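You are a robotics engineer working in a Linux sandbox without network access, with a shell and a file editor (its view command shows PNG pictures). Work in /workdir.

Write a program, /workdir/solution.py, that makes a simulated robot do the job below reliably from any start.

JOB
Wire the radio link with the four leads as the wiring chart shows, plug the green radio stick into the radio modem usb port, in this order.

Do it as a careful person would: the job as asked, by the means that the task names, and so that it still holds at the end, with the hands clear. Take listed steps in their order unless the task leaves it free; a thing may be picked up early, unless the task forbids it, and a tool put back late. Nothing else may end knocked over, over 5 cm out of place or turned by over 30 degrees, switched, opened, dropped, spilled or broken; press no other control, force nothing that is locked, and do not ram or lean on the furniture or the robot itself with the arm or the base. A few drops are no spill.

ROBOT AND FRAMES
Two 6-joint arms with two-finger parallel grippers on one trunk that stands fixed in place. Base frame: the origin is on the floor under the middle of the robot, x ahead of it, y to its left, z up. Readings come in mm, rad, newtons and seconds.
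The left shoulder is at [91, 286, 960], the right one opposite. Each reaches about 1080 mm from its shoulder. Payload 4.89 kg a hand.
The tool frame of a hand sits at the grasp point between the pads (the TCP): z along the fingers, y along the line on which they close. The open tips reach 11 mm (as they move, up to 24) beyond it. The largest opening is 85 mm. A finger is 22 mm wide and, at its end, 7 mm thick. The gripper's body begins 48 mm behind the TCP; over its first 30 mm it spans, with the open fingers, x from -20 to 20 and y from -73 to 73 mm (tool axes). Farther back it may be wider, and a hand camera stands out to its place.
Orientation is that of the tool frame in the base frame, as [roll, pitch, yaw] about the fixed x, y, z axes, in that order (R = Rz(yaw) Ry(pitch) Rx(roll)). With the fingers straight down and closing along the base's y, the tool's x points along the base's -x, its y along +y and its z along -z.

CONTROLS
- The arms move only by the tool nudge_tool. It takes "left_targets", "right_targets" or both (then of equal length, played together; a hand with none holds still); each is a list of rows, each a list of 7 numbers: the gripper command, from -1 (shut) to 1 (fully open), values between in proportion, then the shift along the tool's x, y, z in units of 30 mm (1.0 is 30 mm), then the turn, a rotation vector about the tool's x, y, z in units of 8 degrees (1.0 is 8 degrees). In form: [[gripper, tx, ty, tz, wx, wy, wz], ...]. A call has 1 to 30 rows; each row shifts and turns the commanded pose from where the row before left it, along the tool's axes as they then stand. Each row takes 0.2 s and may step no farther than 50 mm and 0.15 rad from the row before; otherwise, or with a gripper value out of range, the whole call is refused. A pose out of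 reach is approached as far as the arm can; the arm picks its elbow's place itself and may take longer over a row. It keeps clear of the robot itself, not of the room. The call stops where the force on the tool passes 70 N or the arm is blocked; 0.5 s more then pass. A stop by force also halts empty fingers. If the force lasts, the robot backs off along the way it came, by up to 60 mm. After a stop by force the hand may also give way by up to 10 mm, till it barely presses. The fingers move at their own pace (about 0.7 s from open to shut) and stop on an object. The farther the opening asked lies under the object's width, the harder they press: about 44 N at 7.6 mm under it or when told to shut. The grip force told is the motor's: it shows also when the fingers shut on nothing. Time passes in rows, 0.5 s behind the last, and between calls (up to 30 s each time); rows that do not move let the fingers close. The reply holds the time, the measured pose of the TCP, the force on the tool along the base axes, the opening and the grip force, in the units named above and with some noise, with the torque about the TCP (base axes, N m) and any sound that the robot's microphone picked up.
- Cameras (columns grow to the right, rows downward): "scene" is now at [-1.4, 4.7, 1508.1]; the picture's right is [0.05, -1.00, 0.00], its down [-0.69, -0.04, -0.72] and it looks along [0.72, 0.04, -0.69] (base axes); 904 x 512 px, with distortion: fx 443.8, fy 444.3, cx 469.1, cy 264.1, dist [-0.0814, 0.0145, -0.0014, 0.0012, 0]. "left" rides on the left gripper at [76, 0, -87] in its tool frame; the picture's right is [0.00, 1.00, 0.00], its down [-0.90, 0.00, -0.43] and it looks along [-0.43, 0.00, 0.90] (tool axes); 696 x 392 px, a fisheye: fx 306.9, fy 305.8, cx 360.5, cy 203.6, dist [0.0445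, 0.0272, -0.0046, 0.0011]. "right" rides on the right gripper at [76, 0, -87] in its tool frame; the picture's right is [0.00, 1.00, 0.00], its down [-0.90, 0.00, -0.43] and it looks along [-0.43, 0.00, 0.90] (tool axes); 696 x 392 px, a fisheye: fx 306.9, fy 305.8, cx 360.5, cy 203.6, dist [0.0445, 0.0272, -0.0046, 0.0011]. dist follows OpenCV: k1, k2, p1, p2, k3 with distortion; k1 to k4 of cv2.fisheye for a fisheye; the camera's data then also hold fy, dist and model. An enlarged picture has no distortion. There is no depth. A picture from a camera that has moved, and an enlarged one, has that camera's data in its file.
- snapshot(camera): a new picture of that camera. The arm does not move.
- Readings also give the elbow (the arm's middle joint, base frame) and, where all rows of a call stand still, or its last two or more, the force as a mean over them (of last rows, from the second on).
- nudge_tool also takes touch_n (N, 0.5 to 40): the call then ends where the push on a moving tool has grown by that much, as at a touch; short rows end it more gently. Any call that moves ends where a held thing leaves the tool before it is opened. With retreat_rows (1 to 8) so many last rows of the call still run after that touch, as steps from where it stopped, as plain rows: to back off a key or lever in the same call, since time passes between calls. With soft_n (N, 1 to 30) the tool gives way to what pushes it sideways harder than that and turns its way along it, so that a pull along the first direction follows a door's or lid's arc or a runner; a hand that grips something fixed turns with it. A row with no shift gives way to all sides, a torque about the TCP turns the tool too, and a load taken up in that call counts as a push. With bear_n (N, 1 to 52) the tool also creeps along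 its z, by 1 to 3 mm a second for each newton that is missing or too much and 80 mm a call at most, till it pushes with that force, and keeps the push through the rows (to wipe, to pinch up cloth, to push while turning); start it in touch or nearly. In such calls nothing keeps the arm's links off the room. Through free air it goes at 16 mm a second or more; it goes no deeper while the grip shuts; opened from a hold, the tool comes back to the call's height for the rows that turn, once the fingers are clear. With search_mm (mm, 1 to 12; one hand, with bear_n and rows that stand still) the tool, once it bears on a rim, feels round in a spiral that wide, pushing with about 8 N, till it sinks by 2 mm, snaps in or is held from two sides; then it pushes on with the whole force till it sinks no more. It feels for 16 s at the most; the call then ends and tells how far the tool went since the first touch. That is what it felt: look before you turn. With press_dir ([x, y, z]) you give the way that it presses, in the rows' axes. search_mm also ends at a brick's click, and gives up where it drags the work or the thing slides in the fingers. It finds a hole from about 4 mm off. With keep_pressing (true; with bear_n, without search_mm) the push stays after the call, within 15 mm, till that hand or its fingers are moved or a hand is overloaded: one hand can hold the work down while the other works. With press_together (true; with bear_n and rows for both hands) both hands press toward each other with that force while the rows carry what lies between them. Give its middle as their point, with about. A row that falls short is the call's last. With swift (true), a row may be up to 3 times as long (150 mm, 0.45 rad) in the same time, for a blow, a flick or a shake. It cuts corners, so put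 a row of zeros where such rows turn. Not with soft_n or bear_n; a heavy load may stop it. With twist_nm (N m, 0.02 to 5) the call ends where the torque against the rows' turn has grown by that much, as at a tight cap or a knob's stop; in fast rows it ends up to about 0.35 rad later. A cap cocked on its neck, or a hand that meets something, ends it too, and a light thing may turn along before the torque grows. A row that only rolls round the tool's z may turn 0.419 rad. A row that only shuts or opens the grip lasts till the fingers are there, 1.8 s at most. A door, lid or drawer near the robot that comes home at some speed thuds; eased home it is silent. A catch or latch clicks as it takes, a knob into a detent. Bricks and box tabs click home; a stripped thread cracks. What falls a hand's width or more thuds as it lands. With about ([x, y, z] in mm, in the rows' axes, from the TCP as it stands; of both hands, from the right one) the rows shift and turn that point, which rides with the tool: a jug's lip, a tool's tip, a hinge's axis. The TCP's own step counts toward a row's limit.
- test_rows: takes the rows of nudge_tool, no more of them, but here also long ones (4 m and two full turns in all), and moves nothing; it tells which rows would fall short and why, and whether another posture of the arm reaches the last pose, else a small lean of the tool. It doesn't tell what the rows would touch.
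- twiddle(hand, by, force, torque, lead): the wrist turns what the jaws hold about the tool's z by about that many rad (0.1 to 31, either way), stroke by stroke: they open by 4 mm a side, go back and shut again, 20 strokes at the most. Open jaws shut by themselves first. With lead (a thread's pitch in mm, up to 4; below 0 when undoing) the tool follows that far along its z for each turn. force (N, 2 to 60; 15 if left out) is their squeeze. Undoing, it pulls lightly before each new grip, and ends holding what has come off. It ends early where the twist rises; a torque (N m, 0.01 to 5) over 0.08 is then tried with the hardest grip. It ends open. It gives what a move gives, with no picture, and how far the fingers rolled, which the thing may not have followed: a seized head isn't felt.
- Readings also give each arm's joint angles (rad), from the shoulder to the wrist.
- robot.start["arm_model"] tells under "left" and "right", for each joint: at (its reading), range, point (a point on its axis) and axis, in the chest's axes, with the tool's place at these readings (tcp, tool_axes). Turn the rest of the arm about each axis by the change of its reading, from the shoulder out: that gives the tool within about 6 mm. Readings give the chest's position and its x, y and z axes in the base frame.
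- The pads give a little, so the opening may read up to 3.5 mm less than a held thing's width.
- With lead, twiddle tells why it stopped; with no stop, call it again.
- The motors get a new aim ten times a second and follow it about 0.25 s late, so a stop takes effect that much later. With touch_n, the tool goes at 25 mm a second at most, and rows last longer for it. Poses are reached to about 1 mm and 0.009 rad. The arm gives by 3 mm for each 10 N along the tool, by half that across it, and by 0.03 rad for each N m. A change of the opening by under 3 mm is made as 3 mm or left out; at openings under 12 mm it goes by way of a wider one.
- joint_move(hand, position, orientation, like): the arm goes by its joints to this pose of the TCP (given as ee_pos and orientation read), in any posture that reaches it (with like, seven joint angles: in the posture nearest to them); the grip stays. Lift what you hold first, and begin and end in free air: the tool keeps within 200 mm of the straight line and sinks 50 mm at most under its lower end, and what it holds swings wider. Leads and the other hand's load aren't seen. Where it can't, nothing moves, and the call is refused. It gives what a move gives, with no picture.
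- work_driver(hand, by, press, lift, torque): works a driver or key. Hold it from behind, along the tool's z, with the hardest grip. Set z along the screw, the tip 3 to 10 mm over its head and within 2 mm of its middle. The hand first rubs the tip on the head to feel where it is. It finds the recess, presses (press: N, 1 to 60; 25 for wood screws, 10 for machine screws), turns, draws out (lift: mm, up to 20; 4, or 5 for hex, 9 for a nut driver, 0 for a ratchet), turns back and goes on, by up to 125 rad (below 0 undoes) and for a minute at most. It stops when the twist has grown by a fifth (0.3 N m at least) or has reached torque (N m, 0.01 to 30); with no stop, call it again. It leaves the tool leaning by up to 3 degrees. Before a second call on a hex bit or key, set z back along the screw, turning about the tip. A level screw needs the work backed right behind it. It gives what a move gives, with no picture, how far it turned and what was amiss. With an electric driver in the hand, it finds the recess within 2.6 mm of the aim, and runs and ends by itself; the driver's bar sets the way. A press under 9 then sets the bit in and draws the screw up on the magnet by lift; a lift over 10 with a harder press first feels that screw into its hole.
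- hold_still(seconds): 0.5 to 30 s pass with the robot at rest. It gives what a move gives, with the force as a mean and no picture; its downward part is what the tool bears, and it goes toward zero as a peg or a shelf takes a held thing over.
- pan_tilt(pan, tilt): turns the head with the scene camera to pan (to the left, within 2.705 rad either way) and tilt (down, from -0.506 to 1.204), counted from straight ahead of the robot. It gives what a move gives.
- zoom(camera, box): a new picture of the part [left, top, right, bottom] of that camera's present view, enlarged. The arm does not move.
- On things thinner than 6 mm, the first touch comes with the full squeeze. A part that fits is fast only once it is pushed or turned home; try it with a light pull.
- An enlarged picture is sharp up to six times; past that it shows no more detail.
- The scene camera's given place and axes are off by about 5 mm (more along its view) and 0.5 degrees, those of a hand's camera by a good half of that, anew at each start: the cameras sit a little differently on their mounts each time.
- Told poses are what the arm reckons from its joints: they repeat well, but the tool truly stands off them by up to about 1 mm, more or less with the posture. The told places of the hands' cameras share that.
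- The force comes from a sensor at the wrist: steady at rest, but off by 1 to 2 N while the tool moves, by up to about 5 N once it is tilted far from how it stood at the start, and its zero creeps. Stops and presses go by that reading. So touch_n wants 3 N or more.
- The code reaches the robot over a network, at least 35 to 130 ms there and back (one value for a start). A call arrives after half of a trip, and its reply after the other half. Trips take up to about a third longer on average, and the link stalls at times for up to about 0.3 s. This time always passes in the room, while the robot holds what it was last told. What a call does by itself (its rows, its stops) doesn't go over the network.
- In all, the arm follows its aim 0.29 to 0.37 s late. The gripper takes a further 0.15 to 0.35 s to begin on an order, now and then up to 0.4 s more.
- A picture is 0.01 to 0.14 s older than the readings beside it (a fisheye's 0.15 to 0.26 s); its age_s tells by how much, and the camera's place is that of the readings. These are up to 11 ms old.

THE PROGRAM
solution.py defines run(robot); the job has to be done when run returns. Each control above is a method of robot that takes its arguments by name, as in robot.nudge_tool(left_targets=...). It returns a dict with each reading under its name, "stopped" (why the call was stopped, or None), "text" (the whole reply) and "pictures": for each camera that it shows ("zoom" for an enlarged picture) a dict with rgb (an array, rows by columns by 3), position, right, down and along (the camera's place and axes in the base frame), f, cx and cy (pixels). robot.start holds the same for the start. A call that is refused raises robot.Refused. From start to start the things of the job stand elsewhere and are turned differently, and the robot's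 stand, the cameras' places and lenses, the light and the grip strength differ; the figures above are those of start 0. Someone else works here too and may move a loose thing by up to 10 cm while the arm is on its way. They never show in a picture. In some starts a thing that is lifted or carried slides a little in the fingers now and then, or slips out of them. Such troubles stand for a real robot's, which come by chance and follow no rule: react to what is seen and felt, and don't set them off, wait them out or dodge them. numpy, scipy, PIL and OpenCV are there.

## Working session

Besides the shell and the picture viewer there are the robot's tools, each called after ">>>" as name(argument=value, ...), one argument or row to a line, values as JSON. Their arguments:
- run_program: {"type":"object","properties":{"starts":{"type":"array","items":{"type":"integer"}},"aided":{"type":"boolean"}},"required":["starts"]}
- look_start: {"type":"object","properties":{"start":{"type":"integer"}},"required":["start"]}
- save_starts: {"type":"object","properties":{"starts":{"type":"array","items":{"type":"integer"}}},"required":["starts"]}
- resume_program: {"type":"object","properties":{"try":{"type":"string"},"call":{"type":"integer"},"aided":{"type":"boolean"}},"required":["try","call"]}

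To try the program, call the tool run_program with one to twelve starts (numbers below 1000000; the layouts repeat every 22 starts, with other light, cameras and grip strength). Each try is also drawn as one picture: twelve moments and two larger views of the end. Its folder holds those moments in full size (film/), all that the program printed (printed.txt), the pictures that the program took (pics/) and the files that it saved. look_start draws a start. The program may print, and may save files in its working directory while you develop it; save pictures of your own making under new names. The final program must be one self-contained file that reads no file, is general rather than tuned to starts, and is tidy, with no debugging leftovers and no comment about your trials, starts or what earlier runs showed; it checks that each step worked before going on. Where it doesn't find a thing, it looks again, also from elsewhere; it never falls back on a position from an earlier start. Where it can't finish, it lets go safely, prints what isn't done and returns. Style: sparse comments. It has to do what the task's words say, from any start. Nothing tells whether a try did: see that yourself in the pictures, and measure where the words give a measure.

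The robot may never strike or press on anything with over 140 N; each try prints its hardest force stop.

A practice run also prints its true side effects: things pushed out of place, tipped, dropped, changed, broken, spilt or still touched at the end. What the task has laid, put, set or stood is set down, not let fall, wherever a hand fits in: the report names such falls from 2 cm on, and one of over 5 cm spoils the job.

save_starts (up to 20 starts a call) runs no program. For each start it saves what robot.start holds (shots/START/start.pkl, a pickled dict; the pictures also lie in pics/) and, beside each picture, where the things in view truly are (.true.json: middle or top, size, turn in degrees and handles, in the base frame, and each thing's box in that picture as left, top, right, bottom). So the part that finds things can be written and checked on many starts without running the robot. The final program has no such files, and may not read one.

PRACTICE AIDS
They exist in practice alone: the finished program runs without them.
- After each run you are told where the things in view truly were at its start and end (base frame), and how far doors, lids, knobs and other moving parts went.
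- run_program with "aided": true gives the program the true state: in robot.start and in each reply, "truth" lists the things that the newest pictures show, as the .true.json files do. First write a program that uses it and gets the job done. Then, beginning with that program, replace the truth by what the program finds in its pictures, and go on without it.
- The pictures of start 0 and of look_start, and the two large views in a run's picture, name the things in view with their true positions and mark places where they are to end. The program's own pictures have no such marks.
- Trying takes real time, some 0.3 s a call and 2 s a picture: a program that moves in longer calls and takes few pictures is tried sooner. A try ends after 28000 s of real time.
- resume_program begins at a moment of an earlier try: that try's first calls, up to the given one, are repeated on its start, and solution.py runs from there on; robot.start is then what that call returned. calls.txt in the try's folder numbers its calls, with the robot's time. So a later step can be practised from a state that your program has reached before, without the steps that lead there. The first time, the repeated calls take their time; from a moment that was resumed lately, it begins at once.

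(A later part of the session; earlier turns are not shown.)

```bash
cd /workdir && sed -n 900,1300p solution.py
```

```text
        self.homes = {side: self.find_home(arm) for side, arm in self.arms.items()}
        for side, arm in self.arms.items():
            arm.move(self.homes[side])
        self.note_ports("scene", self.look("scene"))
        for view in self.scene_views():
            self.note_ports("scene", view)
        for side, arm in self.arms.items():
            for y, heading, lean in SURVEY[side]:
                axes = tool_axes(*np.radians([heading, lean]))
                tool = Pose([0, y, PORT_HEIGHT] - axes @ (CAMERA.p + 220 * CAMERA.R[:, 2]), axes)
                if self.reach(arm, tool) > 15:
                    self.travel(arm, tool)
                    self.note_ports(side, self.look(side))
            if sum(side == sighting[0] for sighting in self.sightings) < 2:
                raise Trouble(f"the {side} hand's camera did not see the ports")


OPEN, NARROW, PINCH_OPEN = 38.0, 28.0, 20.0
LAID_WIDTH, LAID_END, LAID_PULL, HOME_SLACK = 120.0, -270.0, 24.0, 24.0
SLOTS = range(int(BENCH_RIGHT) + 85, int(BENCH_LEFT) - 80, 10)
QUARTER = np.linspace(0, np.pi / 2, 9)


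def plug_discs(colour, plug):
    """The plug as discs (x, y, radius) on the bench."""
    shape = SHAPES[colour]
    xs = np.arange(shape.end + 3, shape.tip - 2, 4)
    return np.c_[plug(np.outer(xs, [1, 0, 0]))[:, :2], np.where(abs(xs) < shape.half[0] - 3, shape.half[1], 5)]


def loop_discs(ports):
    """Where the cord of a lead that is plugged in at both ends hangs."""
    left, right = (PORTS[port][0][1] for port in ports)
    line = [(0, left), (-150, left), (-180, (left + right) / 2), (-150, right), (0, right)]
    line = resample(np.array(line), 5)
    return np.c_[line, np.full(len(line), 6)]


def touching(discs, others):
    """Which of the discs touch one of the others."""
    return (np.linalg.norm(discs[:, None, :2] - others[:, :2], axis=-1) < discs[:, None, 2] + others[:, 2]).any(1)


def finger_room(discs, point, heading, opening):
    """How far the discs keep from the open fingers and what lies between them."""
    local = abs((discs[:, :2] - point[:2]) @ rot(UP * heading)[:2, :2]) - [11, opening / 2 + 8]
    return np.min(np.linalg.norm(np.maximum(local, 0), axis=1) + np.minimum(local.max(1), 0) - discs[:, 2], initial=99)


class Lead:
    """A loose lead with the one or two of its plugs that are in sight; its cord runs from the first."""

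    def __init__(self, plan, colour, plugs):
        self.colour, self.plugs, self.cord = colour, plugs, plan.cord(colour, plugs)
        self.sense = 1 if cv2.contourArea(np.float32(self.cord), True) > 0 else -1
        self.shown = plan.read(ndimage.maximum_filter(np.minimum(plan.flat[colour], 1), 3), self.cord)
        self.cord_discs = np.c_[self.cord, np.full(len(self.cord), CORD_RADIUS)]
        self.plug_discs = [plug_discs(colour, plug) for plug in self.plugs]
        self.discs = np.concatenate([self.plug_discs[0][::-1], self.cord_discs, *self.plug_discs[1:]])
        self.span = (self.discs[:, 1] - self.discs[:, 2]).min(), (self.discs[:, 1] + self.discs[:, 2]).max()

    def hidden_by(self, plan, other):
        """How much of the lead's middle line shows the other's colour where they meet."""
        line = resample(np.c_[self.discs[:, :2], touching(self.discs, other.discs)], 1)
        line = line[line[:, 2] > 0.3]
        own, others = (np.minimum(plan.read(plan.flat[lead.colour], line), 1) for lead in (self, other))
        return np.maximum(others - own, 0).sum()

    def lies_under(self, plan, other):
        """The black lead's line may follow its shadow, so a gap in a coloured cord counts for more."""
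        hidden, hides = self.hidden_by(plan, other), other.hidden_by(plan, self)
        return hidden > 1 > hides if self.colour == "black" else hidden > 1 + hides * (other.colour != "black")

    def pinches(self, discs, failures):
        """Places to take the cord as (point, anticlockwise heading, length of the longer side), the best first."""
        found, n = [], len(self.cord)
        length = 5.0 * (n - 1) if len(self.plugs) == 2 else CORD_LENGTH
        for k in range(11, min(n - 4, round(length / 5) - 10)):
            way = self.sense * (self.cord[k + 2] - self.cord[k - 2])
            heading, near = np.arctan2(way[1], way[0]), min(5.0 * k, length - 5.0 * k)
            around = np.concatenate([discs, *self.plug_discs, self.cord_discs[:k - 6], self.cord_discs[k + 7:]])
            across = unit(heading + np.pi / 2)[:2]
            room = max(finger_room(around, self.cord[k] + off * across, heading, PINCH_OPEN) - abs(off) / 2
                       for off in (-4, 0, 4))
            side, shown = max(CORD_LENGTH - near, CORD_LENGTH / 2), self.shown[k - 3:k + 4].min()
            doubt = 3 * max(8 - room, 0) + 150 * (room < 1) + 500 * max(0.6 - shown, 0)
            doubt += sum(6 * max(30 - np.linalg.norm(self.cord[k] - point[:2]), 0) for point in failures)
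            if shown > 0.2 and room > -8:
                found.append((side + doubt, np.r_[self.cord[k], CORD_RADIUS], heading, side))
        return [f[1:] for f in sorted(found, key=lambda f: f[0])]

    def ready(self, home, discs):
        """Whether it lies in front of its ports with both plugs free to be taken."""
        if len(self.plugs) < 2:
            return False
        for k, plug in enumerate(self.plugs):
            around = np.concatenate([discs, self.plug_discs[1 - k], self.cord_discs[6:-6]])
            if abs(plug.heading) > 1.0 or finger_room(around, plug.p, plug.heading, NARROW) < 2:
                return False
        return home - 115 < self.span[0] and self.span[1] < home + 115 and abs(np.mean(self.span) - home) < 45


def pinch(point, heading, tilt=0.0):
    """The tool's pose with a cord at point, running along heading between the ends of the pads."""
    axes = rot([0, -tilt, 0]) @ tool_axes(heading, 0)
    return Pose(point - axes[:, 2] * (tip_length(5) - CORD_RADIUS), axes)


def cord_path(cell, arm, way, heading):
    """Poses that take a pinched cord along a way, tilting the hand where the reach is short, or None."""
    tools = []
    for point in way:
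        tilts = np.arange(0, min(0.01 * point[2], 0.8), 0.07)
        tools.append(next((tool for tool in (pinch(point, heading, tilt) for tilt in tilts)
                           if cell.reach(arm, tool) > 14), None))
        if tools[-1] is None:
            return None
    return tools if cell.room(arm, tools[::2] + tools[-1:], PINCH_OPEN) > 8 else None


def hanging_height(cell, side):
    return side + (95 if cell.plugged else 65)


def lifting(cell, lead, point, side):
    """An arc up and over the plugs, so that they leave the bench without being dragged."""
    over = np.mean([*(plug.p[:2] for plug in lead.plugs), lead.cord[-1]][:2], axis=0)
    over = np.array([np.clip(over[0], BENCH_FRONT + 70, -60), np.clip(over[1], SLOTS[0], SLOTS[-1]), point[2]])
    arc = [over + (point - over) * np.cos(u) + UP * side * np.sin(u) for u in QUARTER]
    return [*arc, np.r_[over[:2], hanging_height(cell, side)]]


def laying(cell, slot, side, cramped=0):
    """An arc down and towards the robot, then a short pull that leaves the lead flat and without strain."""
    end = np.array([min(LAID_END + 12 * cramped, -40 - side - LAID_PULL), slot, CORD_RADIUS + 7.5])
    arc = [end + [LAID_PULL + (side - 20) * (1 - np.sin(u)), 0, (side - 3) * np.cos(u)] for u in QUARTER]
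    return [np.r_[arc[0][:2], hanging_height(cell, side)], *arc, end]


def splay(side):
    """How much farther a lead may spread to one side when it is held off its middle."""
    return 1.3 * max(side - CORD_LENGTH / 2 - 5, 0)


def sorting(spans, covers, homes, ready, slots, blocked):
    """The shortest list of moves (colour, slot) that leaves each lead by itself in front of its ports, or None.

    covers lists pairs (upper, lower). slots tells where a lead can go and with what splay,
    by its colour or by the slot it was laid in.
    """
    colours = list(spans)

    def astray(state):
        return sum(colour not in ready if slot is None else abs(slot - homes[colour]) > HOME_SLACK
                   for colour, slot in zip(colours, state))

    start, count, done = (None,) * len(colours), itertools.count(), set()
    queue = [(0, 0, 0, start, [])]
    while queue and len(done) < 20000:
        _, _, cost, state, moves = heapq.heappop(queue)
        if not astray(state):
            return moves
        if state in done:
            continue
        done.add(state)
        places = dict(zip(colours, state))
        for k, colour in enumerate(colours):
            taken = blocked + [spans[c] if s is None else (s - LAID_WIDTH / 2 - 6, s + LAID_WIDTH / 2 + 6)
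                               for c, s in places.items() if c != colour]
            splays = slots[colour if places[colour] is None else places[colour]]
            gaps = {s: min((max(low - s, s - high) for low, high in taken), default=999) - LAID_WIDTH / 2 for s in splays}
            free = {s: 0.008 * min(abs(s - homes[colour]), HOME_SLACK) + 0.015 * (splays[s] + max(14 + splays[s] - gap, 0))
                    for s, gap in gaps.items() if gap > 0}
            edges = [s for s in free if s - SLOTS.step not in free or s + SLOTS.step not in free]
            at_home = sorted((s for s in free if abs(s - homes[colour]) <= HOME_SLACK), key=free.get)
            covered = sum(places[top] is None and places[colour] is None for top, under in covers if under == colour)
            for slot in set(edges + at_home[:1]):
                after = state[:k] + (slot,) + state[k + 1:]
                spent = cost + 1 + 6 * covered + free[slot]
                heapq.heappush(queue, (spent + 1.2 * astray(after), next(count), spent, after, moves + [(colour, slot)]))
    return None


def gathering(spans, covers, ready, slots, blocked):
    """Where the leads lie too far spread to be sorted: the move that takes up the most room and covers the least."""
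    moves = []
    for colour, (low, high) in spans.items():
        taken = np.array(blocked + [span for c, span in spans.items() if c != colour] + [(0, 0)])
        covered = sum(under == colour for _, under in covers)
        for slot in slots[colour]:
            overlap = np.minimum(taken[:, 1], slot + LAID_WIDTH / 2) - np.maximum(taken[:, 0], slot - LAID_WIDTH / 2)
            cost = np.maximum(overlap, 0).sum() + 400 * covered + 200 * (colour in ready) - (high - low)
            moves.append((cost, colour, slot))
    return [min(moves)[1:]] if moves else None


HOVER, CARRY_HEIGHT, STROKE = 45.0, 53.0, 40.0
LIGHT_PUSH, FIRM_PUSH = 15.0, 46.0
ON_BENCH = (9, 9, 1.5, 0.15, 0.2, 0.35)  # how far a fit may go from its start: mm along x, y, z and rad about them
IN_HAND = (6, 0.7, 4, 0.03, 0.2, 0.04)
IN_PORT = (6, 3, 3, 0.05, 0.05, 0.05)


def grip_of(colour, lean, scant=False):
    """Where a plug sits in the tool frame, with the fingertips just short of its underside or else far up and ahead."""
    c, s, tip, half = np.cos(lean), np.sin(lean), tip_length(20), SHAPES[colour].half
    back = max(tip * s + 11 * c - half[0] + 5, 18 * s - 8 * scant)
    return Pose([-back, 0, tip * c + 11 * s + 1.2 + 2.5 * scant - half[2]], tool_axes(0, lean)).inv()


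def behind(colour, end, lean, tilt, skew):
    """Where a plug lies in the tool frame when the outside of the shut fingers is 6 mm off one of its ends."""
    shape = SHAPES[colour]
    axes = rot([0, -lean, 0]) @ rot([-tilt, 0, 0]) @ tool_axes(-np.pi / 2, 0)
    edge = np.array([[-11, -7.5, tip_length(0)], [11, -7.5, tip_length(0)]]) @ axes.T
    tool = Pose(np.array([12.5 + 11 * np.tan(lean), 0, 2 - shape.half[2]]) - [*edge.mean(0)[:2], edge[:, 2].min()], axes)
    corner = [shape.end, 0, 0] if end else [shape.tip, np.clip(40 * skew, -5, 5), 0]
    return (Pose.level(corner, end + skew) * tool).inv()


def open_lane(plug):
    """The y at which the bench has most room for a plug that lies there."""
    return ROW_LEFT + 70 if plug.p[1] > ROW_LEFT - 60 else np.clip(plug.p[1], -200, 300)


def sliding(plug, grip, stroke):
    """The tool's way down to a plug and on; it rises a little, as a slanting finger would else wedge the plug."""
    tool = plug * grip.inv()
    return [tool.shifted(UP * 22), tool, tool.shifted(plug.R @ stroke + UP * 2)]


def carrying(colour, plug, port):
    """The plug's way from where it lies to just in front of the port, round the devices and over the cords."""
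    front = seat(colour, port).shifted([SHAPES[colour].half[0] - SHAPES[colour].tip - 6, 0, 1])
    x, y, _ = plug.p
    lane = min(x, -75), max(y, ROW_LEFT + 16 + 40 * abs(np.sin(plug.heading))) if x > 0 and y > 0 else y
    return [*(Pose([*point, CARRY_HEIGHT], plug.R) for point in ((x, y), (x, lane[1]), lane)),
            *(Pose([x, front.p[1], CARRY_HEIGHT]) for x in (max(lane[0], -110), front.p[0] - 10)), front]


class Hand:
    """What one arm does with plugs and cords."""

    def __init__(self, cell, arm):
        self.cell, self.arm = cell, arm
        self.colour = self.grip = self.sighted = self.hanging = None

    @property
    def tool(self):
        return self.cell.where(self.arm)

    @property
    def plug(self):
        return self.tool * self.grip

    def guarded(self, *tools, force=8.0, step=20.0):
        """Moves slowly and ends at a touch; tells whether the way was free."""
        stopped = self.arm.follow([self.cell.bench * tool for tool in tools], step, touch_n=force)
        return not stopped and np.linalg.norm(self.tool.p - tools[-1].p) < 7

    def fit(self, colour, guess, spread, shifts=((0,) * 6,), enough=0.7):
        """The plug near guess as a close-up shows it, or None."""
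        bench, best = self.cell.bench, (None, 0.0)
        view = self.cell.look(self.arm.side, guess(corners((-50, -32, -7), (42, 32, 8))))
        hidden = hand_mask(view, self.arm.gap)
        least = 0.8 * len(contour(view, colour, bench * guess, hidden)[0])
        for shift in shifts:
            start = bench * guess.varied(np.array(shift, float))
            found = fit_plug(view, colour, start, spread, hidden, least, spread == ON_BENCH)
            if found[1] > best[1] + 0.04:
                best = found
            if best[1] > 0.9:
                break
        return bench.inv() * best[0] if best[1] > enough else None

    def hover_over(self, colour, guess, grip):
        """Goes over the plug and gives its pose as seen from there, or None."""
        starts = [(x, y, 0, 0, pitch, turn + flip) for flip in (0, np.pi) for x, y, pitch, turn in (
            (0, 0, 0, 0), (0, 0, 0.25, 0), (0, 10, 0, 0), (0, -10, 0, 0), (12, 0, 0, 0), (-12, 0, 0, 0),
            (4, 12, 0, -0.5), (4, -12, 0, 0.5))]
        self.cell.travel(self.arm, (guess * grip.inv()).shifted(UP * HOVER))
        plug = self.fit(colour, lying(colour, guess), ON_BENCH, starts)
        if plug is None:
            return None
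        pitch = -np.arcsin(plug.R[2, 0])
        return lying(colour, plug, pitch if abs(pitch) > 0.05 else 0.0)

    def close_on(self, colour, plug, grip):
        """Comes down round the plug and shuts in stages, which tells if anything else is between the pads."""
        arm, tool, width = self.arm, plug * grip.inv(), 2 * SHAPES[colour].half[1]
        if self.cell.room(arm, [tool], round(arm.opening)) < 0.5:
            raise Trouble(f"there is no room for the hand at the {colour} plug")
        self.cell.move(arm, tool.shifted(UP * 22), exact=True)
        if not self.guarded(tool, force=5) and self.tool.p[2] > tool.p[2] + 2:
            raise Trouble(f"something is in the fingers' way at the {colour} plug")
        arm.fingers(width + 6)
        arm.fingers(width + 1.5)
        if arm.squeeze < 2.5 or arm.gap < width + 0.7:
            arm.fingers(0)
        if arm.opening > 0 or abs(arm.gap - width) > 1.6:
            raise Trouble(f"the fingers did not close cleanly on the {colour} plug")
        self.colour, self.grip = colour, self.square(self.tool.inv() * plug)
        self.sighted = self.sight_grip(self.grip)

    @staticmethod
    def square(grip):
        """The same place in the hand, but centred between the pads and flat against them."""
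        return Pose(grip.p * [1, 0, 1], rot([0, np.arctan2(-grip.R[2, 0], grip.R[0, 0]), 0]))

    def sight_grip(self, expected):
        plug = self.fit(self.colour, self.tool * expected, IN_HAND, enough=0.45)
        if plug is None:
            raise Trouble(f"the {self.colour} plug is not properly in the hand")
        return self.square(self.tool.inv() * plug)

    def mind_slip(self):
        """Looks whether the plug has slid in the fingers and allows for it; tells whether it had."""
        sighted = self.sight_grip(self.sighted)
        outline = [CAMERA.inv()(grip(SHAPES[self.colour].body)) for grip in (self.sighted, sighted)]
        moved = np.linalg.norm(np.subtract(*[p[:, :2] / p[:, 2:] for p in outline]), axis=1).mean() * outline[0][:, 2].mean()
        slip = self.sighted.inv() * sighted
        if moved < 0.9:
            return False
        self.grip, self.sighted = self.grip * slip, sighted
        return True

    def carry(self, *plugs):
        tools = [plug * self.grip.inv() for plug in plugs]
        if self.cell.room(self.arm, tools, round(self.arm.gap)) < 0.5:
            raise Trouble(f"the {self.colour} plug sits badly in the hand")
        if not self.guarded(*tools, force=8):
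            raise Trouble(f"the {self.colour} plug was caught or lost on its way")

    def let_go(self):
        """Opens a little and draws the fingers out the way they point."""
        self.arm.fingers(max(self.arm.gap + 11, min(self.arm.opening, OPEN)))
        self.colour = self.grip = self.hanging = None
        tool = self.tool
        way = [tool.shifted(UP * up - tool.R[:, 2] * out) for out, up in ((22, 0), (30, 18))]
        self.arm.follow([self.cell.bench * tool for tool in way], 15)

    def press(self, force, **options):
        """Pushes the held plug along its axis; tells whether it clicked home."""
        self.arm.call([STILL] * 5, press_dir=list(self.grip.R[:, 0]), bear_n=force, **options)
        return self.arm.heard("snap")

    def entered(self):
        return self.plug.p[0] + SHAPES[self.colour].tip > 4

    def push_home(self, port, feel=False):
        """Pushes the nose into the port, feeling for it if need be, and then home; tells whether it clicked."""
        clicked = not feel and self.press(LIGHT_PUSH)
        if not clicked and not self.entered():
            clicked = self.press(LIGHT_PUSH, search_mm=4)
        if clicked or self.entered() and self.press(FIRM_PUSH):
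            self.cell.plugged[port] = self.colour
            self.let_go()
        return port in self.cell.plugged

    def plug_in(self, port):
        *way, front = carrying(self.colour, self.plug, port)
        self.carry(*way)
        for attempt, (lower, pitch) in enumerate(((0, 0), (0, 0), (0, 0.08), (1.5, -0.08), (0, -0.06))):
            self.grip *= Pose([0, 0, 0], rot([0, pitch, 0]))
            for _ in range(3):
                self.mind_slip()
                self.carry(front)
                if not self.mind_slip():
                    break
            self.cell.move(self.arm, front.shifted([4, 0, -lower]) * self.grip.inv(), step=10, exact=True)
            if self.push_home(port, feel=attempt > 0):
                return
            self.guarded(self.tool.shifted([front.p[0] - 6 - self.plug.p[0], 0, 0]), force=35, step=8)
        raise Trouble(f"the {self.colour} plug did not click into {port}")

    def set_down(self, place):
        self.carry(*carrying(self.colour, self.plug, STICK_PORT)[:3], Pose([*place.p[:2], CARRY_HEIGHT]))
        self.guarded(place.shifted(UP * -1) * self.grip.inv(), force=4, step=8)
        self.let_go()

    def inspect(self, colour, port):
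        """How far the plug stands out of the port as a close-up from over it shows, or None if it isn't there."""
        home = seat(colour, port)
        plug = self.fit(colour, home, IN_PORT, [(0,) * 6, (-6, 0, 0, 0, 0, 0)])
        if plug is None:
            return None
        sight, off = plug.p - (self.tool * CAMERA).p, home.p - plug.p
        return off[0] - off[2] * sight[0] / sight[2]

    def sees_empty(self, port):
        view = self.cell.look(self.arm.side, PORTS[port][0] + corners((0, -30, -25), (0, 30, 25)))
        return port in find_ports(view, self.cell.bench, 4, [port])

    def spot_cord(self, colour, point, heading):
        """Where a close-up shows the cord that passes near point, set off so far that the fingers miss other cords."""
        view = self.cell.look(self.arm.side, point + corners((-55, -55, 0), (55, 55, 0)))
        shown = np.float32(1 - hand_mask(view, self.arm.gap))
        maps = {name: np.minimum(image, 1) * shown for name, image in colour_maps(view, self.cell.bench).items()}
        images = maps.pop(colour), np.max(list(maps.values()), axis=0)
        shifts, found = np.arange(-50, 50.1, 0.5), []
        for turn in np.arange(-0.4, 0.41, 0.1):
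```

```bash
cd /workdir && sed -n 1300,1690p solution.py
```

```text
        for turn in np.arange(-0.4, 0.41, 0.1):
            points = self.cell.bench(Pose.level(point, heading + turn)(grid(np.arange(-11, 12), shifts, 0)))
            own, others = (view.sample(points, image)[0].mean(0) for image in images)
            match = ndimage.uniform_filter1d(own, 9) - 0.004 * abs(shifts) - (abs(shifts) > 34)
            for off in np.arange(-5, 6):
                shift = shifts[match.argmax()] + off
                beyond = abs(shifts - shift) - PINCH_OPEN / 2
                blocked = others[beyond < 9].sum() + own[(beyond > -1) & (beyond < 9)].sum()
                found.append((match.max() - 0.1 * abs(turn) - 0.02 * abs(off) - 0.1 * blocked, match.max(), shift, turn))
        _, match, shift, turn = max(found)
        if match < 0.45:
            raise Trouble(f"the {colour} cord is not where it was seen")
        return Pose.level(point, heading + turn)([0, shift, 0]), heading + turn

    def transfer(self, colour, point, heading, lift, lay):
        """Pinches the cord, lifts the whole lead and lays it down again."""
        cell, arm = self.cell, self.arm
        arm.opening = PINCH_OPEN
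        for _ in range(2):
            cell.travel(arm, pinch(point, heading).shifted(UP * HOVER))
            guess, (point, heading) = point, self.spot_cord(colour, point, heading)
            if np.linalg.norm(point - guess) < 9:
                break
        tool = pinch(point, heading)
        cell.move(arm, tool.shifted(UP * HOVER), tool.shifted(UP * 12))
        droop = np.clip(0.15 * (BENCH_FRONT - 12 - point[0]), 0, 5)
        self.guarded(tool.shifted(UP * (-3 - droop)), force=3.5, step=4)
        if self.tool.p[2] > tool.p[2] + 2.5:
            raise Trouble(f"something is in the fingers' way at the {colour} cord")
        self.hanging = lift[::-1]
        arm.fingers(0)
        if not 1.2 < arm.gap < 5.5:
            raise Trouble(f"the fingers did not close cleanly on the {colour} cord")
        if not self.guarded(*lift[1:], force=8):
            raise Trouble(f"the {colour} lead was caught or lost as it was lifted")
        self.hanging = lay
        cell.move(arm, lay[0], step=25)
        cell.move(arm, *lay[1:], step=15)
        arm.opening = OPEN
        self.let_go()

    def slide(self, colour, plug, grip, stroke):
        """Comes down round a plug, or behind it with the fingers shut, and slides it; gives its likely new pose."""
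        (above, down, end), opening = sliding(plug, grip, stroke), self.arm.opening
        if self.cell.room(self.arm, [above, down, end], opening) < 0.5:
            raise Trouble(f"there is no room for the hand at the {colour} plug")
        self.cell.move(self.arm, above, exact=True)
        if not self.guarded(down, force=5):
            raise Trouble(f"something is in the fingers' way at the {colour} plug")
        if opening:
            self.arm.fingers(2 * SHAPES[colour].half[1] - 1)
        self.guarded(end, force=12)
        went = (self.tool.p - down.p) * [1, 1, 0]
        back = went * (0 if opening else -6) / max(np.linalg.norm(went), 6)
        self.arm.fingers(opening)
        self.cell.move(self.arm, self.tool.shifted(back + UP * 3), self.tool.shifted(back + UP * HOVER), step=15)
        return plug.shifted(went if opening else (went + back) / 2)

    def give_up(self):
        """Sets down what is still in the hand and rises."""
        if self.hanging and self.arm.gap > 0.7:
            nearest = np.argmin([np.linalg.norm(tool.p - self.tool.p) for tool in self.hanging])
            self.guarded(*self.hanging[nearest:], force=5)
        elif self.colour and self.arm.gap > 8:
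            tool, plug = self.tool, self.plug
            if plug.p[0] > -70 and plug.p[1] < ROW_LEFT:
                self.guarded(tool.shifted([-70 - plug.p[0], 0, 0]), force=30)
            self.guarded(self.tool.shifted(UP * (SHAPES[self.colour].half[2] - plug.p[2])), force=4)
        if self.arm.opening == 0 or self.tool.p[2] < 70:
            if self.hanging and self.cell.room(self.arm, [self.tool], round(OPEN)) > 3:
                self.arm.opening = OPEN
            self.let_go()


STEPS = [(colour, port) for colour in LEADS for port in WIRING[colour]] + [("green", STICK_PORT)]
BENCH_SPOTS = [(-170, y) for y in (380, 200, 20, -170)]
STICK_SPOTS = [(40, 470), (130, 440), (-120, 430), (130, 300)] + BENCH_SPOTS
LEANS = np.radians([16, 20, 24, 12, 8, 28, 32])
SKEWS = (0, 0.08, -0.08, 0.16, -0.16, 0.27, -0.27)
ROLLS = (0.12, -0.12, 0.2, -0.2, 0.28, -0.28)
MAYBE_OUT, PLAINLY_OUT = 1.3, 2.2  # mm by which a plug seems to stand out of its port


class Job:
    def __init__(self, robot):
        self.cell = Cell(robot)
        self.hands = [Hand(self.cell, arm) for arm in self.cell.arms.values()]
        self.laid_home = dict.fromkeys(LEADS, 0)
        self.laid = {colour: [] for colour in LEADS}
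        self.misses = dict.fromkeys(SHAPES, 0)
        self.bad_pinches = {colour: [] for colour in LEADS}
        self.phantoms = {colour: [] for colour in SHAPES}
        self.slots, self.sought, self.pushed_again = {}, set(), set()
        self.unsure, self.checked, self.gathered = [], False, 0

    def open_ports(self, colour):
        return [port for port in WIRING[colour] if port not in self.cell.plugged]

    def find(self, plan, colour, count, spots):
        """The loose plugs of a colour. With too few it looks from nearer by, then in the ports, then makes do."""
        phantoms = self.phantoms[colour]
        for spot in [*spots, None]:
            ranked = [(0.2 * sum(np.linalg.norm(plug.p - p) < 15 for p in phantoms) - fit, plug)
                      for fit, plug in plan.find(colour, count + len(phantoms)) if fit > 0.48]
            found = [plug for _, plug in sorted(ranked, key=lambda r: r[0])[:count]]
            if len(found) == count:
                self.sought.discard(colour)
                return found
            if spot:
                self.cell.look_down(plan, *spot)
        if found and colour in self.sought:
            return found
        self.sought.add(colour)
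        self.unsure += [step for step in self.missing() if step[0] == colour]
        raise Trouble(f"a {colour} plug is nowhere to be seen")

    def loops(self):
        return np.concatenate([np.zeros((0, 3))] + [loop_discs(WIRING[c]) for c in LEADS if not self.open_ports(c)])

    def hands_for(self, colour, port):
        tool = seat(colour, port) * grip_of(colour, LEANS[0]).inv()
        return sorted(self.hands, key=lambda hand: -self.cell.reach(hand.arm, tool))

    def taking(self, colour, plug, port, opening):
        """The room, the hand and the grip of the plainest way of taking a plug to a port, else of the roomiest."""
        cell, width, best = self.cell, round(2 * SHAPES[colour].half[1]), (-np.inf, None, None)
        hands = self.hands_for(colour, port)
        for skew, scant, lean, hand in itertools.product(SKEWS, (False, True), LEANS, hands):
            grip, held = grip_of(colour, lean, scant), plug * Pose.level([0, 0, 0], skew)
            tools = [pose * grip.inv() for pose in (held, *carrying(colour, held, port), seat(colour, port))]
            room = cell.room(hand.arm, tools[:2], opening)
            if room > best[0] + 0.5:
                room = min(room, cell.room(hand.arm, tools[2:], width + 11) + 3)
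            if room > best[0] + 0.5:
                best = room, hand, tools[0].inv() * plug
            if best[0] > 6:
                break
        return best

    def drawing(self, colour, plug, opening):
        """A hand, its opening, the plug's place at it and a stroke (plug's axes) that takes it towards the open, or None.

        The hand is rolled away from what stands near. Such a grip is too crooked for plugging in.
        """
        for far, roll, skew, lean, hand in itertools.product((25, 10), ROLLS, SKEWS, LEANS, self.hands):
            stroke = plug.R.T @ [-far, np.clip(open_lane(plug) - plug.p[1], -far, far), 0]
            held = Pose(UP * abs(roll) * (opening / 2 + 7.5), rot([roll, 0, 0]) @ rot(UP * skew))
            grip = grip_of(colour, lean) * held.inv()
            if self.cell.room(hand.arm, sliding(plug, grip, stroke), opening) > far / 10 + 1.5:
                return hand, opening, grip, stroke
        return None

    def shoving(self, colour, plug):
        """The same as drawing, for a push on one of the plug's ends with the fingers shut."""
        heading = np.arctan2(plug.p[1] - open_lane(plug), plug.p[0] + 130)
        end = 0 if abs(wrap(heading - plug.heading)) < np.pi / 2 else np.pi
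        steer, best = np.clip(wrap(plug.heading + end - heading) / 2.5, -0.2, 0.2), (-np.inf, None)
        for veer, hand, lean, tilt, skew in itertools.product((0, -0.25), self.hands, np.arange(0, 0.7, 0.08),
                                                              (0, 0.1, -0.1, 0.2, 0.32), (0, 0.12, -0.12, 0.3, -0.3, 0.5)):
            fuss = 5 * lean + 6 * abs(tilt) + 12 * abs(skew) + 25 * abs(veer)
            stroke = -STROKE * unit(end + steer + veer + np.clip(skew, -0.12, 0.12))
            if 8 - fuss > best[0] and plug(stroke)[1] < max(plug.p[1], BENCH_LEFT - 40):
                grip = behind(colour, end, lean, tilt, skew)
                room = self.cell.room(hand.arm, sliding(plug, grip, stroke), 0)
                if room > 2 and min(room, 8) - fuss > best[0]:
                    best = min(room, 8) - fuss, (hand, 0, grip, stroke)
        return best[1]

    def take(self, colour, plug, port, discs):
        """Grips the plug and tells with which hand; where that has little room, first slides the plug into the open."""
        for _ in range(30):
            roomy = colour != "green" and finger_room(discs, plug.p, plug.heading, OPEN) > 3
            opening, guess = OPEN if roomy else round(2 * SHAPES[colour].half[1]) + 12, plug
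            room, hand, grip = self.taking(colour, plug, port, opening)
            flat = lying(colour, plug)
            slide = room < 3.5 and (self.drawing(colour, flat, opening) or self.shoving(colour, flat))
            if slide:
                hand, opening, grip, stroke = slide
            elif room < 0.5:
                raise Trouble(f"no hand can get at the {colour} plug")
            hand.arm.opening = opening
            plug = hand.hover_over(colour, guess, grip)
            if plug is None:
                self.phantoms[colour].append(guess.p)
                raise Trouble(f"the {colour} plug is not where it was seen")
            off = np.linalg.norm(plug.p - guess.p) + 40 * np.linalg.norm(rotvec(plug.R @ guess.R.T))
            if off > (3 if slide else np.clip(room - 3, 2.5, 14)):
                continue
            if not slide:
                hand.close_on(colour, plug, grip)
                return hand
            plug = hand.slide(colour, lying(colour, plug), grip, stroke)
        raise Trouble(f"the {colour} plug could not be brought within reach")

    def plug_in(self, colour, plug, port, discs):
        self.misses[colour] += 1
        hand = self.take(colour, plug, port, discs)
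        self.unsure, self.checked = [(colour, port)], False
        hand.plug_in(port)
        self.unsure, self.misses[colour] = [], 0

    def clear_stick(self, stick, leads):
        """Sets the stick aside if it lies in the way of the leads; tells whether it did."""
        own = plug_discs("green", stick)
        discs = np.concatenate([self.loops()] + [lead.discs for lead in leads.values()])
        if not (touching(own, discs).any() or ((own[:, 0] < 0) & (own[:, 1] < ROW_LEFT - 25)).any()):
            return False
        hand = self.take("green", stick, STICK_PORT, discs)
        places = [Pose([x, y, stick.p[2]]) for x in range(-20, -240, -20) for y in (ROW_LEFT + 85, ROW_LEFT + 60)]
        places = [place for place in places if self.cell.room(hand.arm, [place * hand.grip.inv()], 32) > 4]
        hand.set_down(max(places, default=stick, key=lambda place: min(
            15, *(finger_room(discs, place([x, 0, 0]), 0, 32) for x in range(-40, 31, 10)))))
        return True

    def slots_key(self, hand, flip, side):
        return hand.arm.side, flip, 20 * np.ceil(side / 20 - 0.5), bool(self.cell.plugged)

    def free_slots(self, hand, flip, side):
        key = self.slots_key(hand, flip, side)
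        if key not in self.slots:
            self.slots[key] = [s for s in SLOTS
                               if cord_path(self.cell, hand.arm, laying(self.cell, s, key[2] + 10), flip - np.pi / 2)]
        return [s for s in self.slots[key] if SLOTS[0] + splay(side) <= s <= SLOTS[-1] - splay(side)]

    def lifts(self, lead, discs):
        """The ways of lifting a lead, one for each hand and each way round of it."""
        found, pinches = [], lead.pinches(discs, self.bad_pinches[lead.colour])
        for hand, flip in itertools.product(self.hands, (0, np.pi)):
            for point, heading, side in pinches[:24:3]:
                lift = cord_path(self.cell, hand.arm, lifting(self.cell, lead, point, side), heading + flip)
                if lift:
                    found.append((side, hand, flip, point, heading + flip, lift))
                    break
        return sorted(found, key=lambda f: f[0])

    def sort(self, plan, leads, fixed):
        """Moves one lead if they don't all lie in front of their ports yet and that gets on; tells whether it did."""
        middles = {c: np.mean([PORTS[port][0][1] for port in WIRING[c]]) for c in LEADS}
        row = sorted(LEADS, key=middles.get)
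        homes = dict(zip(row, np.linspace(middles[row[0]] - 8, middles[row[-1]] + 8, len(row))))
        covers = [(top, under) for top, under in itertools.permutations(leads, 2)
                  if leads[under].lies_under(plan, leads[top])]

        def others(colour, without=()):
            return np.concatenate([fixed] + [lead.discs for c, lead in leads.items() if c != colour and c not in without])

        ready = [c for c, lead in leads.items() if self.laid_home[c] > 2 or not self.misses[c] > 1
                 and lead.ready(homes[c], others(c)) and not any(c in pair for pair in covers)]
        if len(ready) == len(leads) or self.gathered > 3 or sum(map(len, self.laid.values())) > 24:
            self.gathered = 0
            return False
        lifts = {c: self.lifts(lead, others(c, [top for top, under in covers if under == c])) for c, lead in leads.items()}
        slots = {c: {s: splay(side) for side, hand, flip, *_ in lifts[c][::-1] for s in self.free_slots(hand, flip, side)
                     if self.laid[c][-3:].count(s) < 2} for c in leads}
        ranges = [self.free_slots(hand, flip, CORD_LENGTH / 2) for hand in self.hands for flip in (0, np.pi)]
        slots.update({slot: {s: 0 for one in ranges if slot in one for s in one} for slot in SLOTS})
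        near = fixed[fixed[:, 0] < -85]
        blocked = [(y - radius, y + radius) for _, y, radius in near]
        spans = {c: np.clip(lead.span, homes[c] - 70, homes[c] + 70) if c in ready else lead.span
                 for c, lead in leads.items()}
        moves = sorting(spans, covers, homes, ready, slots, blocked)
        self.gathered = 0 if moves else self.gathered + 1
        moves = moves or gathering(spans, covers, ready, slots, blocked)
        if not moves:
            raise Trouble("no lead can be lifted")
        colour, slot = moves[0]
        self.move_lead(colour, slot, lifts[colour])
        self.laid_home[colour] += abs(slot - homes[colour]) <= HOME_SLACK
        self.laid[colour].append(slot)
        self.misses[colour] = 0
        return True

    def move_lead(self, colour, slot, lifts):
        lifts = [(side, hand, flip, *rest) for side, hand, flip, *rest in lifts if slot in self.free_slots(hand, flip, side)]
        for (side, hand, flip, point, heading, lift), cramped in itertools.product(lifts, range(5)):
            lay = cord_path(self.cell, hand.arm, laying(self.cell, slot, side, cramped), flip - np.pi / 2)
            if lay and hand.arm.can_follow([self.cell.bench * tool for tool in lift + lay]):
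                self.bad_pinches[colour].append(point)
                hand.transfer(colour, point, heading, lift, lay)
                self.bad_pinches[colour].clear()
                return
        for side, hand, flip, point, *_ in lifts:
            key = self.slots_key(hand, flip, side)
            self.slots[key] = [s for s in self.slots[key] if s != slot]
            self.bad_pinches[colour].append(point)
        raise Trouble(f"the {colour} lead can't be moved within the arms' reach")

    def wire_step(self):
        plan = self.cell.overview()
        plugs = {c: self.find(plan, c, len(self.open_ports(c)), BENCH_SPOTS) for c in LEADS if self.open_ports(c)}
        leads = {c: Lead(plan, c, found) for c, found in plugs.items() if len(self.open_ports(c)) == 2}
        sticks = [plug for fit, plug in plan.find("green", 1) if fit > 0.48 and STICK_PORT not in self.cell.plugged]
        fixed = np.concatenate([self.loops()] + [plug_discs("green", stick) for stick in sticks])
        if len(leads) == len(plugs) and (any(self.clear_stick(s, leads) for s in sticks) or self.sort(plan, leads, fixed)):
            return
        colour = min(plugs, key=lambda c: len(self.open_ports(c)))
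        plug = max(plugs[colour], key=lambda plug: plug.p[1])
        discs = np.concatenate([fixed] + [lead.discs for c, lead in leads.items() if c != colour])
        self.plug_in(colour, plug, self.open_ports(colour)[0], discs)

    def stick_step(self):
        plan = self.cell.overview()
        self.plug_in("green", self.find(plan, "green", 1, STICK_SPOTS)[0], STICK_PORT, self.loops())

    def missing(self):
        return [(colour, port) for colour, port in STEPS if port not in self.cell.plugged]

    def check(self, colour, port):
        """Looks whether the plug sits in its port, and pushes it home if it stands out."""
        cell, hand = self.cell, self.hands_for(colour, port)[0]
        hand.arm.opening = round(2 * SHAPES[colour].half[1]) + 12
        for lean in (LEANS[0], LEANS[-1]):
            grip = grip_of(colour, lean)
            cell.travel(hand.arm, (seat(colour, port) * grip.inv()).shifted(UP * HOVER))
            out = hand.inspect(colour, port)
            if out is not None or hand.sees_empty(port):
                cell.plugged.pop(port, None)
                break
        if out is None:
            return
        if out < (PLAINLY_OUT if port in self.pushed_again else MAYBE_OUT):
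            cell.plugged[port] = colour
            return
        self.unsure.append((colour, port))
        hand.close_on(colour, seat(colour, port).shifted([-out, 0, 0]), grip)
        if not hand.push_home(port):
            if port in self.pushed_again:
                raise Trouble(f"the {colour} plug did not click into {port}")
            hand.let_go()
        self.pushed_again.add(port)

    def step(self):
        """Does the next thing; tells whether any was left."""
        missing = self.missing()
        wired = all(colour == "green" for colour, _ in missing)
        if any(hand.arm.popped for hand in self.hands) or wired and not self.checked:
            self.unsure, self.checked = [step for step in STEPS if step not in missing or step in self.unsure], True
            for hand in self.hands:
                hand.arm.popped = False
        if self.unsure:
            self.check(*self.unsure.pop(0))
        elif missing:
            self.stick_step() if wired else self.wire_step()
        else:
            return False
        return True

    def work(self):
        self.cell.survey()
        setbacks, tidy = 0, True
        for _ in range(130):
            try:
                if not tidy:
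                    self.let_go()
                tidy = True
                if not self.step():
                    break
            except (Trouble, self.cell.robot.Refused) as trouble:
                print("Setback:", trouble)
                setbacks, tidy = setbacks + 1, False
                if setbacks > 14:
                    break

    def let_go(self):
        for hand in self.hands:
            hand.give_up()

    def withdraw(self):
        self.let_go()
        for arm in self.cell.arms.values():
            self.cell.go_home(arm)


def run(robot):
    job = Job(robot)
    for part in (job.work, job.withdraw):
        try:
            part()
        except Exception as trouble:
            print("Stopped:", trouble)
    for colour, port in job.missing():
        print(f"Not done: {colour} plug into {port}")
```

```bash
cd /workdir && cp solution.py old/final_039.py && for n in 79 81 82 83 84; do echo "== $n"; grep -iE "check|Setback|trouble" runs/038_start$n/log.txt | cut -c1-160 | tail -14; done
```

```text
== 79
check yellow 2 -1.38
check blue 3 -1.20
check blue NET -1.09
check red TRIG -0.52
check red IN -0.36
check black 24V -0.08
check black DC -0.44
check yellow LAN -0.89
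check yellow 2 -1.44
check blue 3 -1.50
check blue NET -1.04
check red TRIG -0.18
check red IN -0.30
check green USB -1.17
== 81
check yellow 2 -1.55
check blue 3 -1.35
check blue NET -0.63
check red TRIG -0.30
check red IN -0.59
check black 24V -0.54
check black DC -1.32
check yellow LAN -1.56
check yellow 2 -1.05
check blue 3 -1.13
check blue NET -1.36
check red TRIG -1.03
check red IN -0.48
check green USB -1.51
== 82
check yellow 2 -1.43
check blue 3 -0.94
check blue NET -1.01
check red TRIG -0.50
check red IN -0.37
check black 24V 0.39
check black DC -0.12
check yellow LAN -0.46
check yellow 2 -1.20
check blue 3 -1.15
check blue NET -1.21
check red TRIG -0.37
check red IN -0.54
check green USB -0.35
== 83
check yellow 2 -1.30
check blue 3 -1.12
check blue NET -1.29
check red TRIG -0.73
check red IN -1.07
check black 24V -1.59
check black DC -0.91
check yellow LAN -0.97
check yellow 2 -1.58
check blue 3 -0.79
check blue NET -2.35
check red TRIG -0.77
check red IN -0.67
check green USB -0.78
== 84
check yellow 2 -1.81
check blue 3 -1.47
check blue NET -1.75
check red TRIG -1.90
check red IN -1.93
check black 24V -0.92
check black DC -0.44
check yellow LAN -1.23
check yellow 2 -1.39
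check blue 3 -1.13
check blue NET -2.05
check red TRIG -1.89
check red IN -2.06
check green USB -1.36
```

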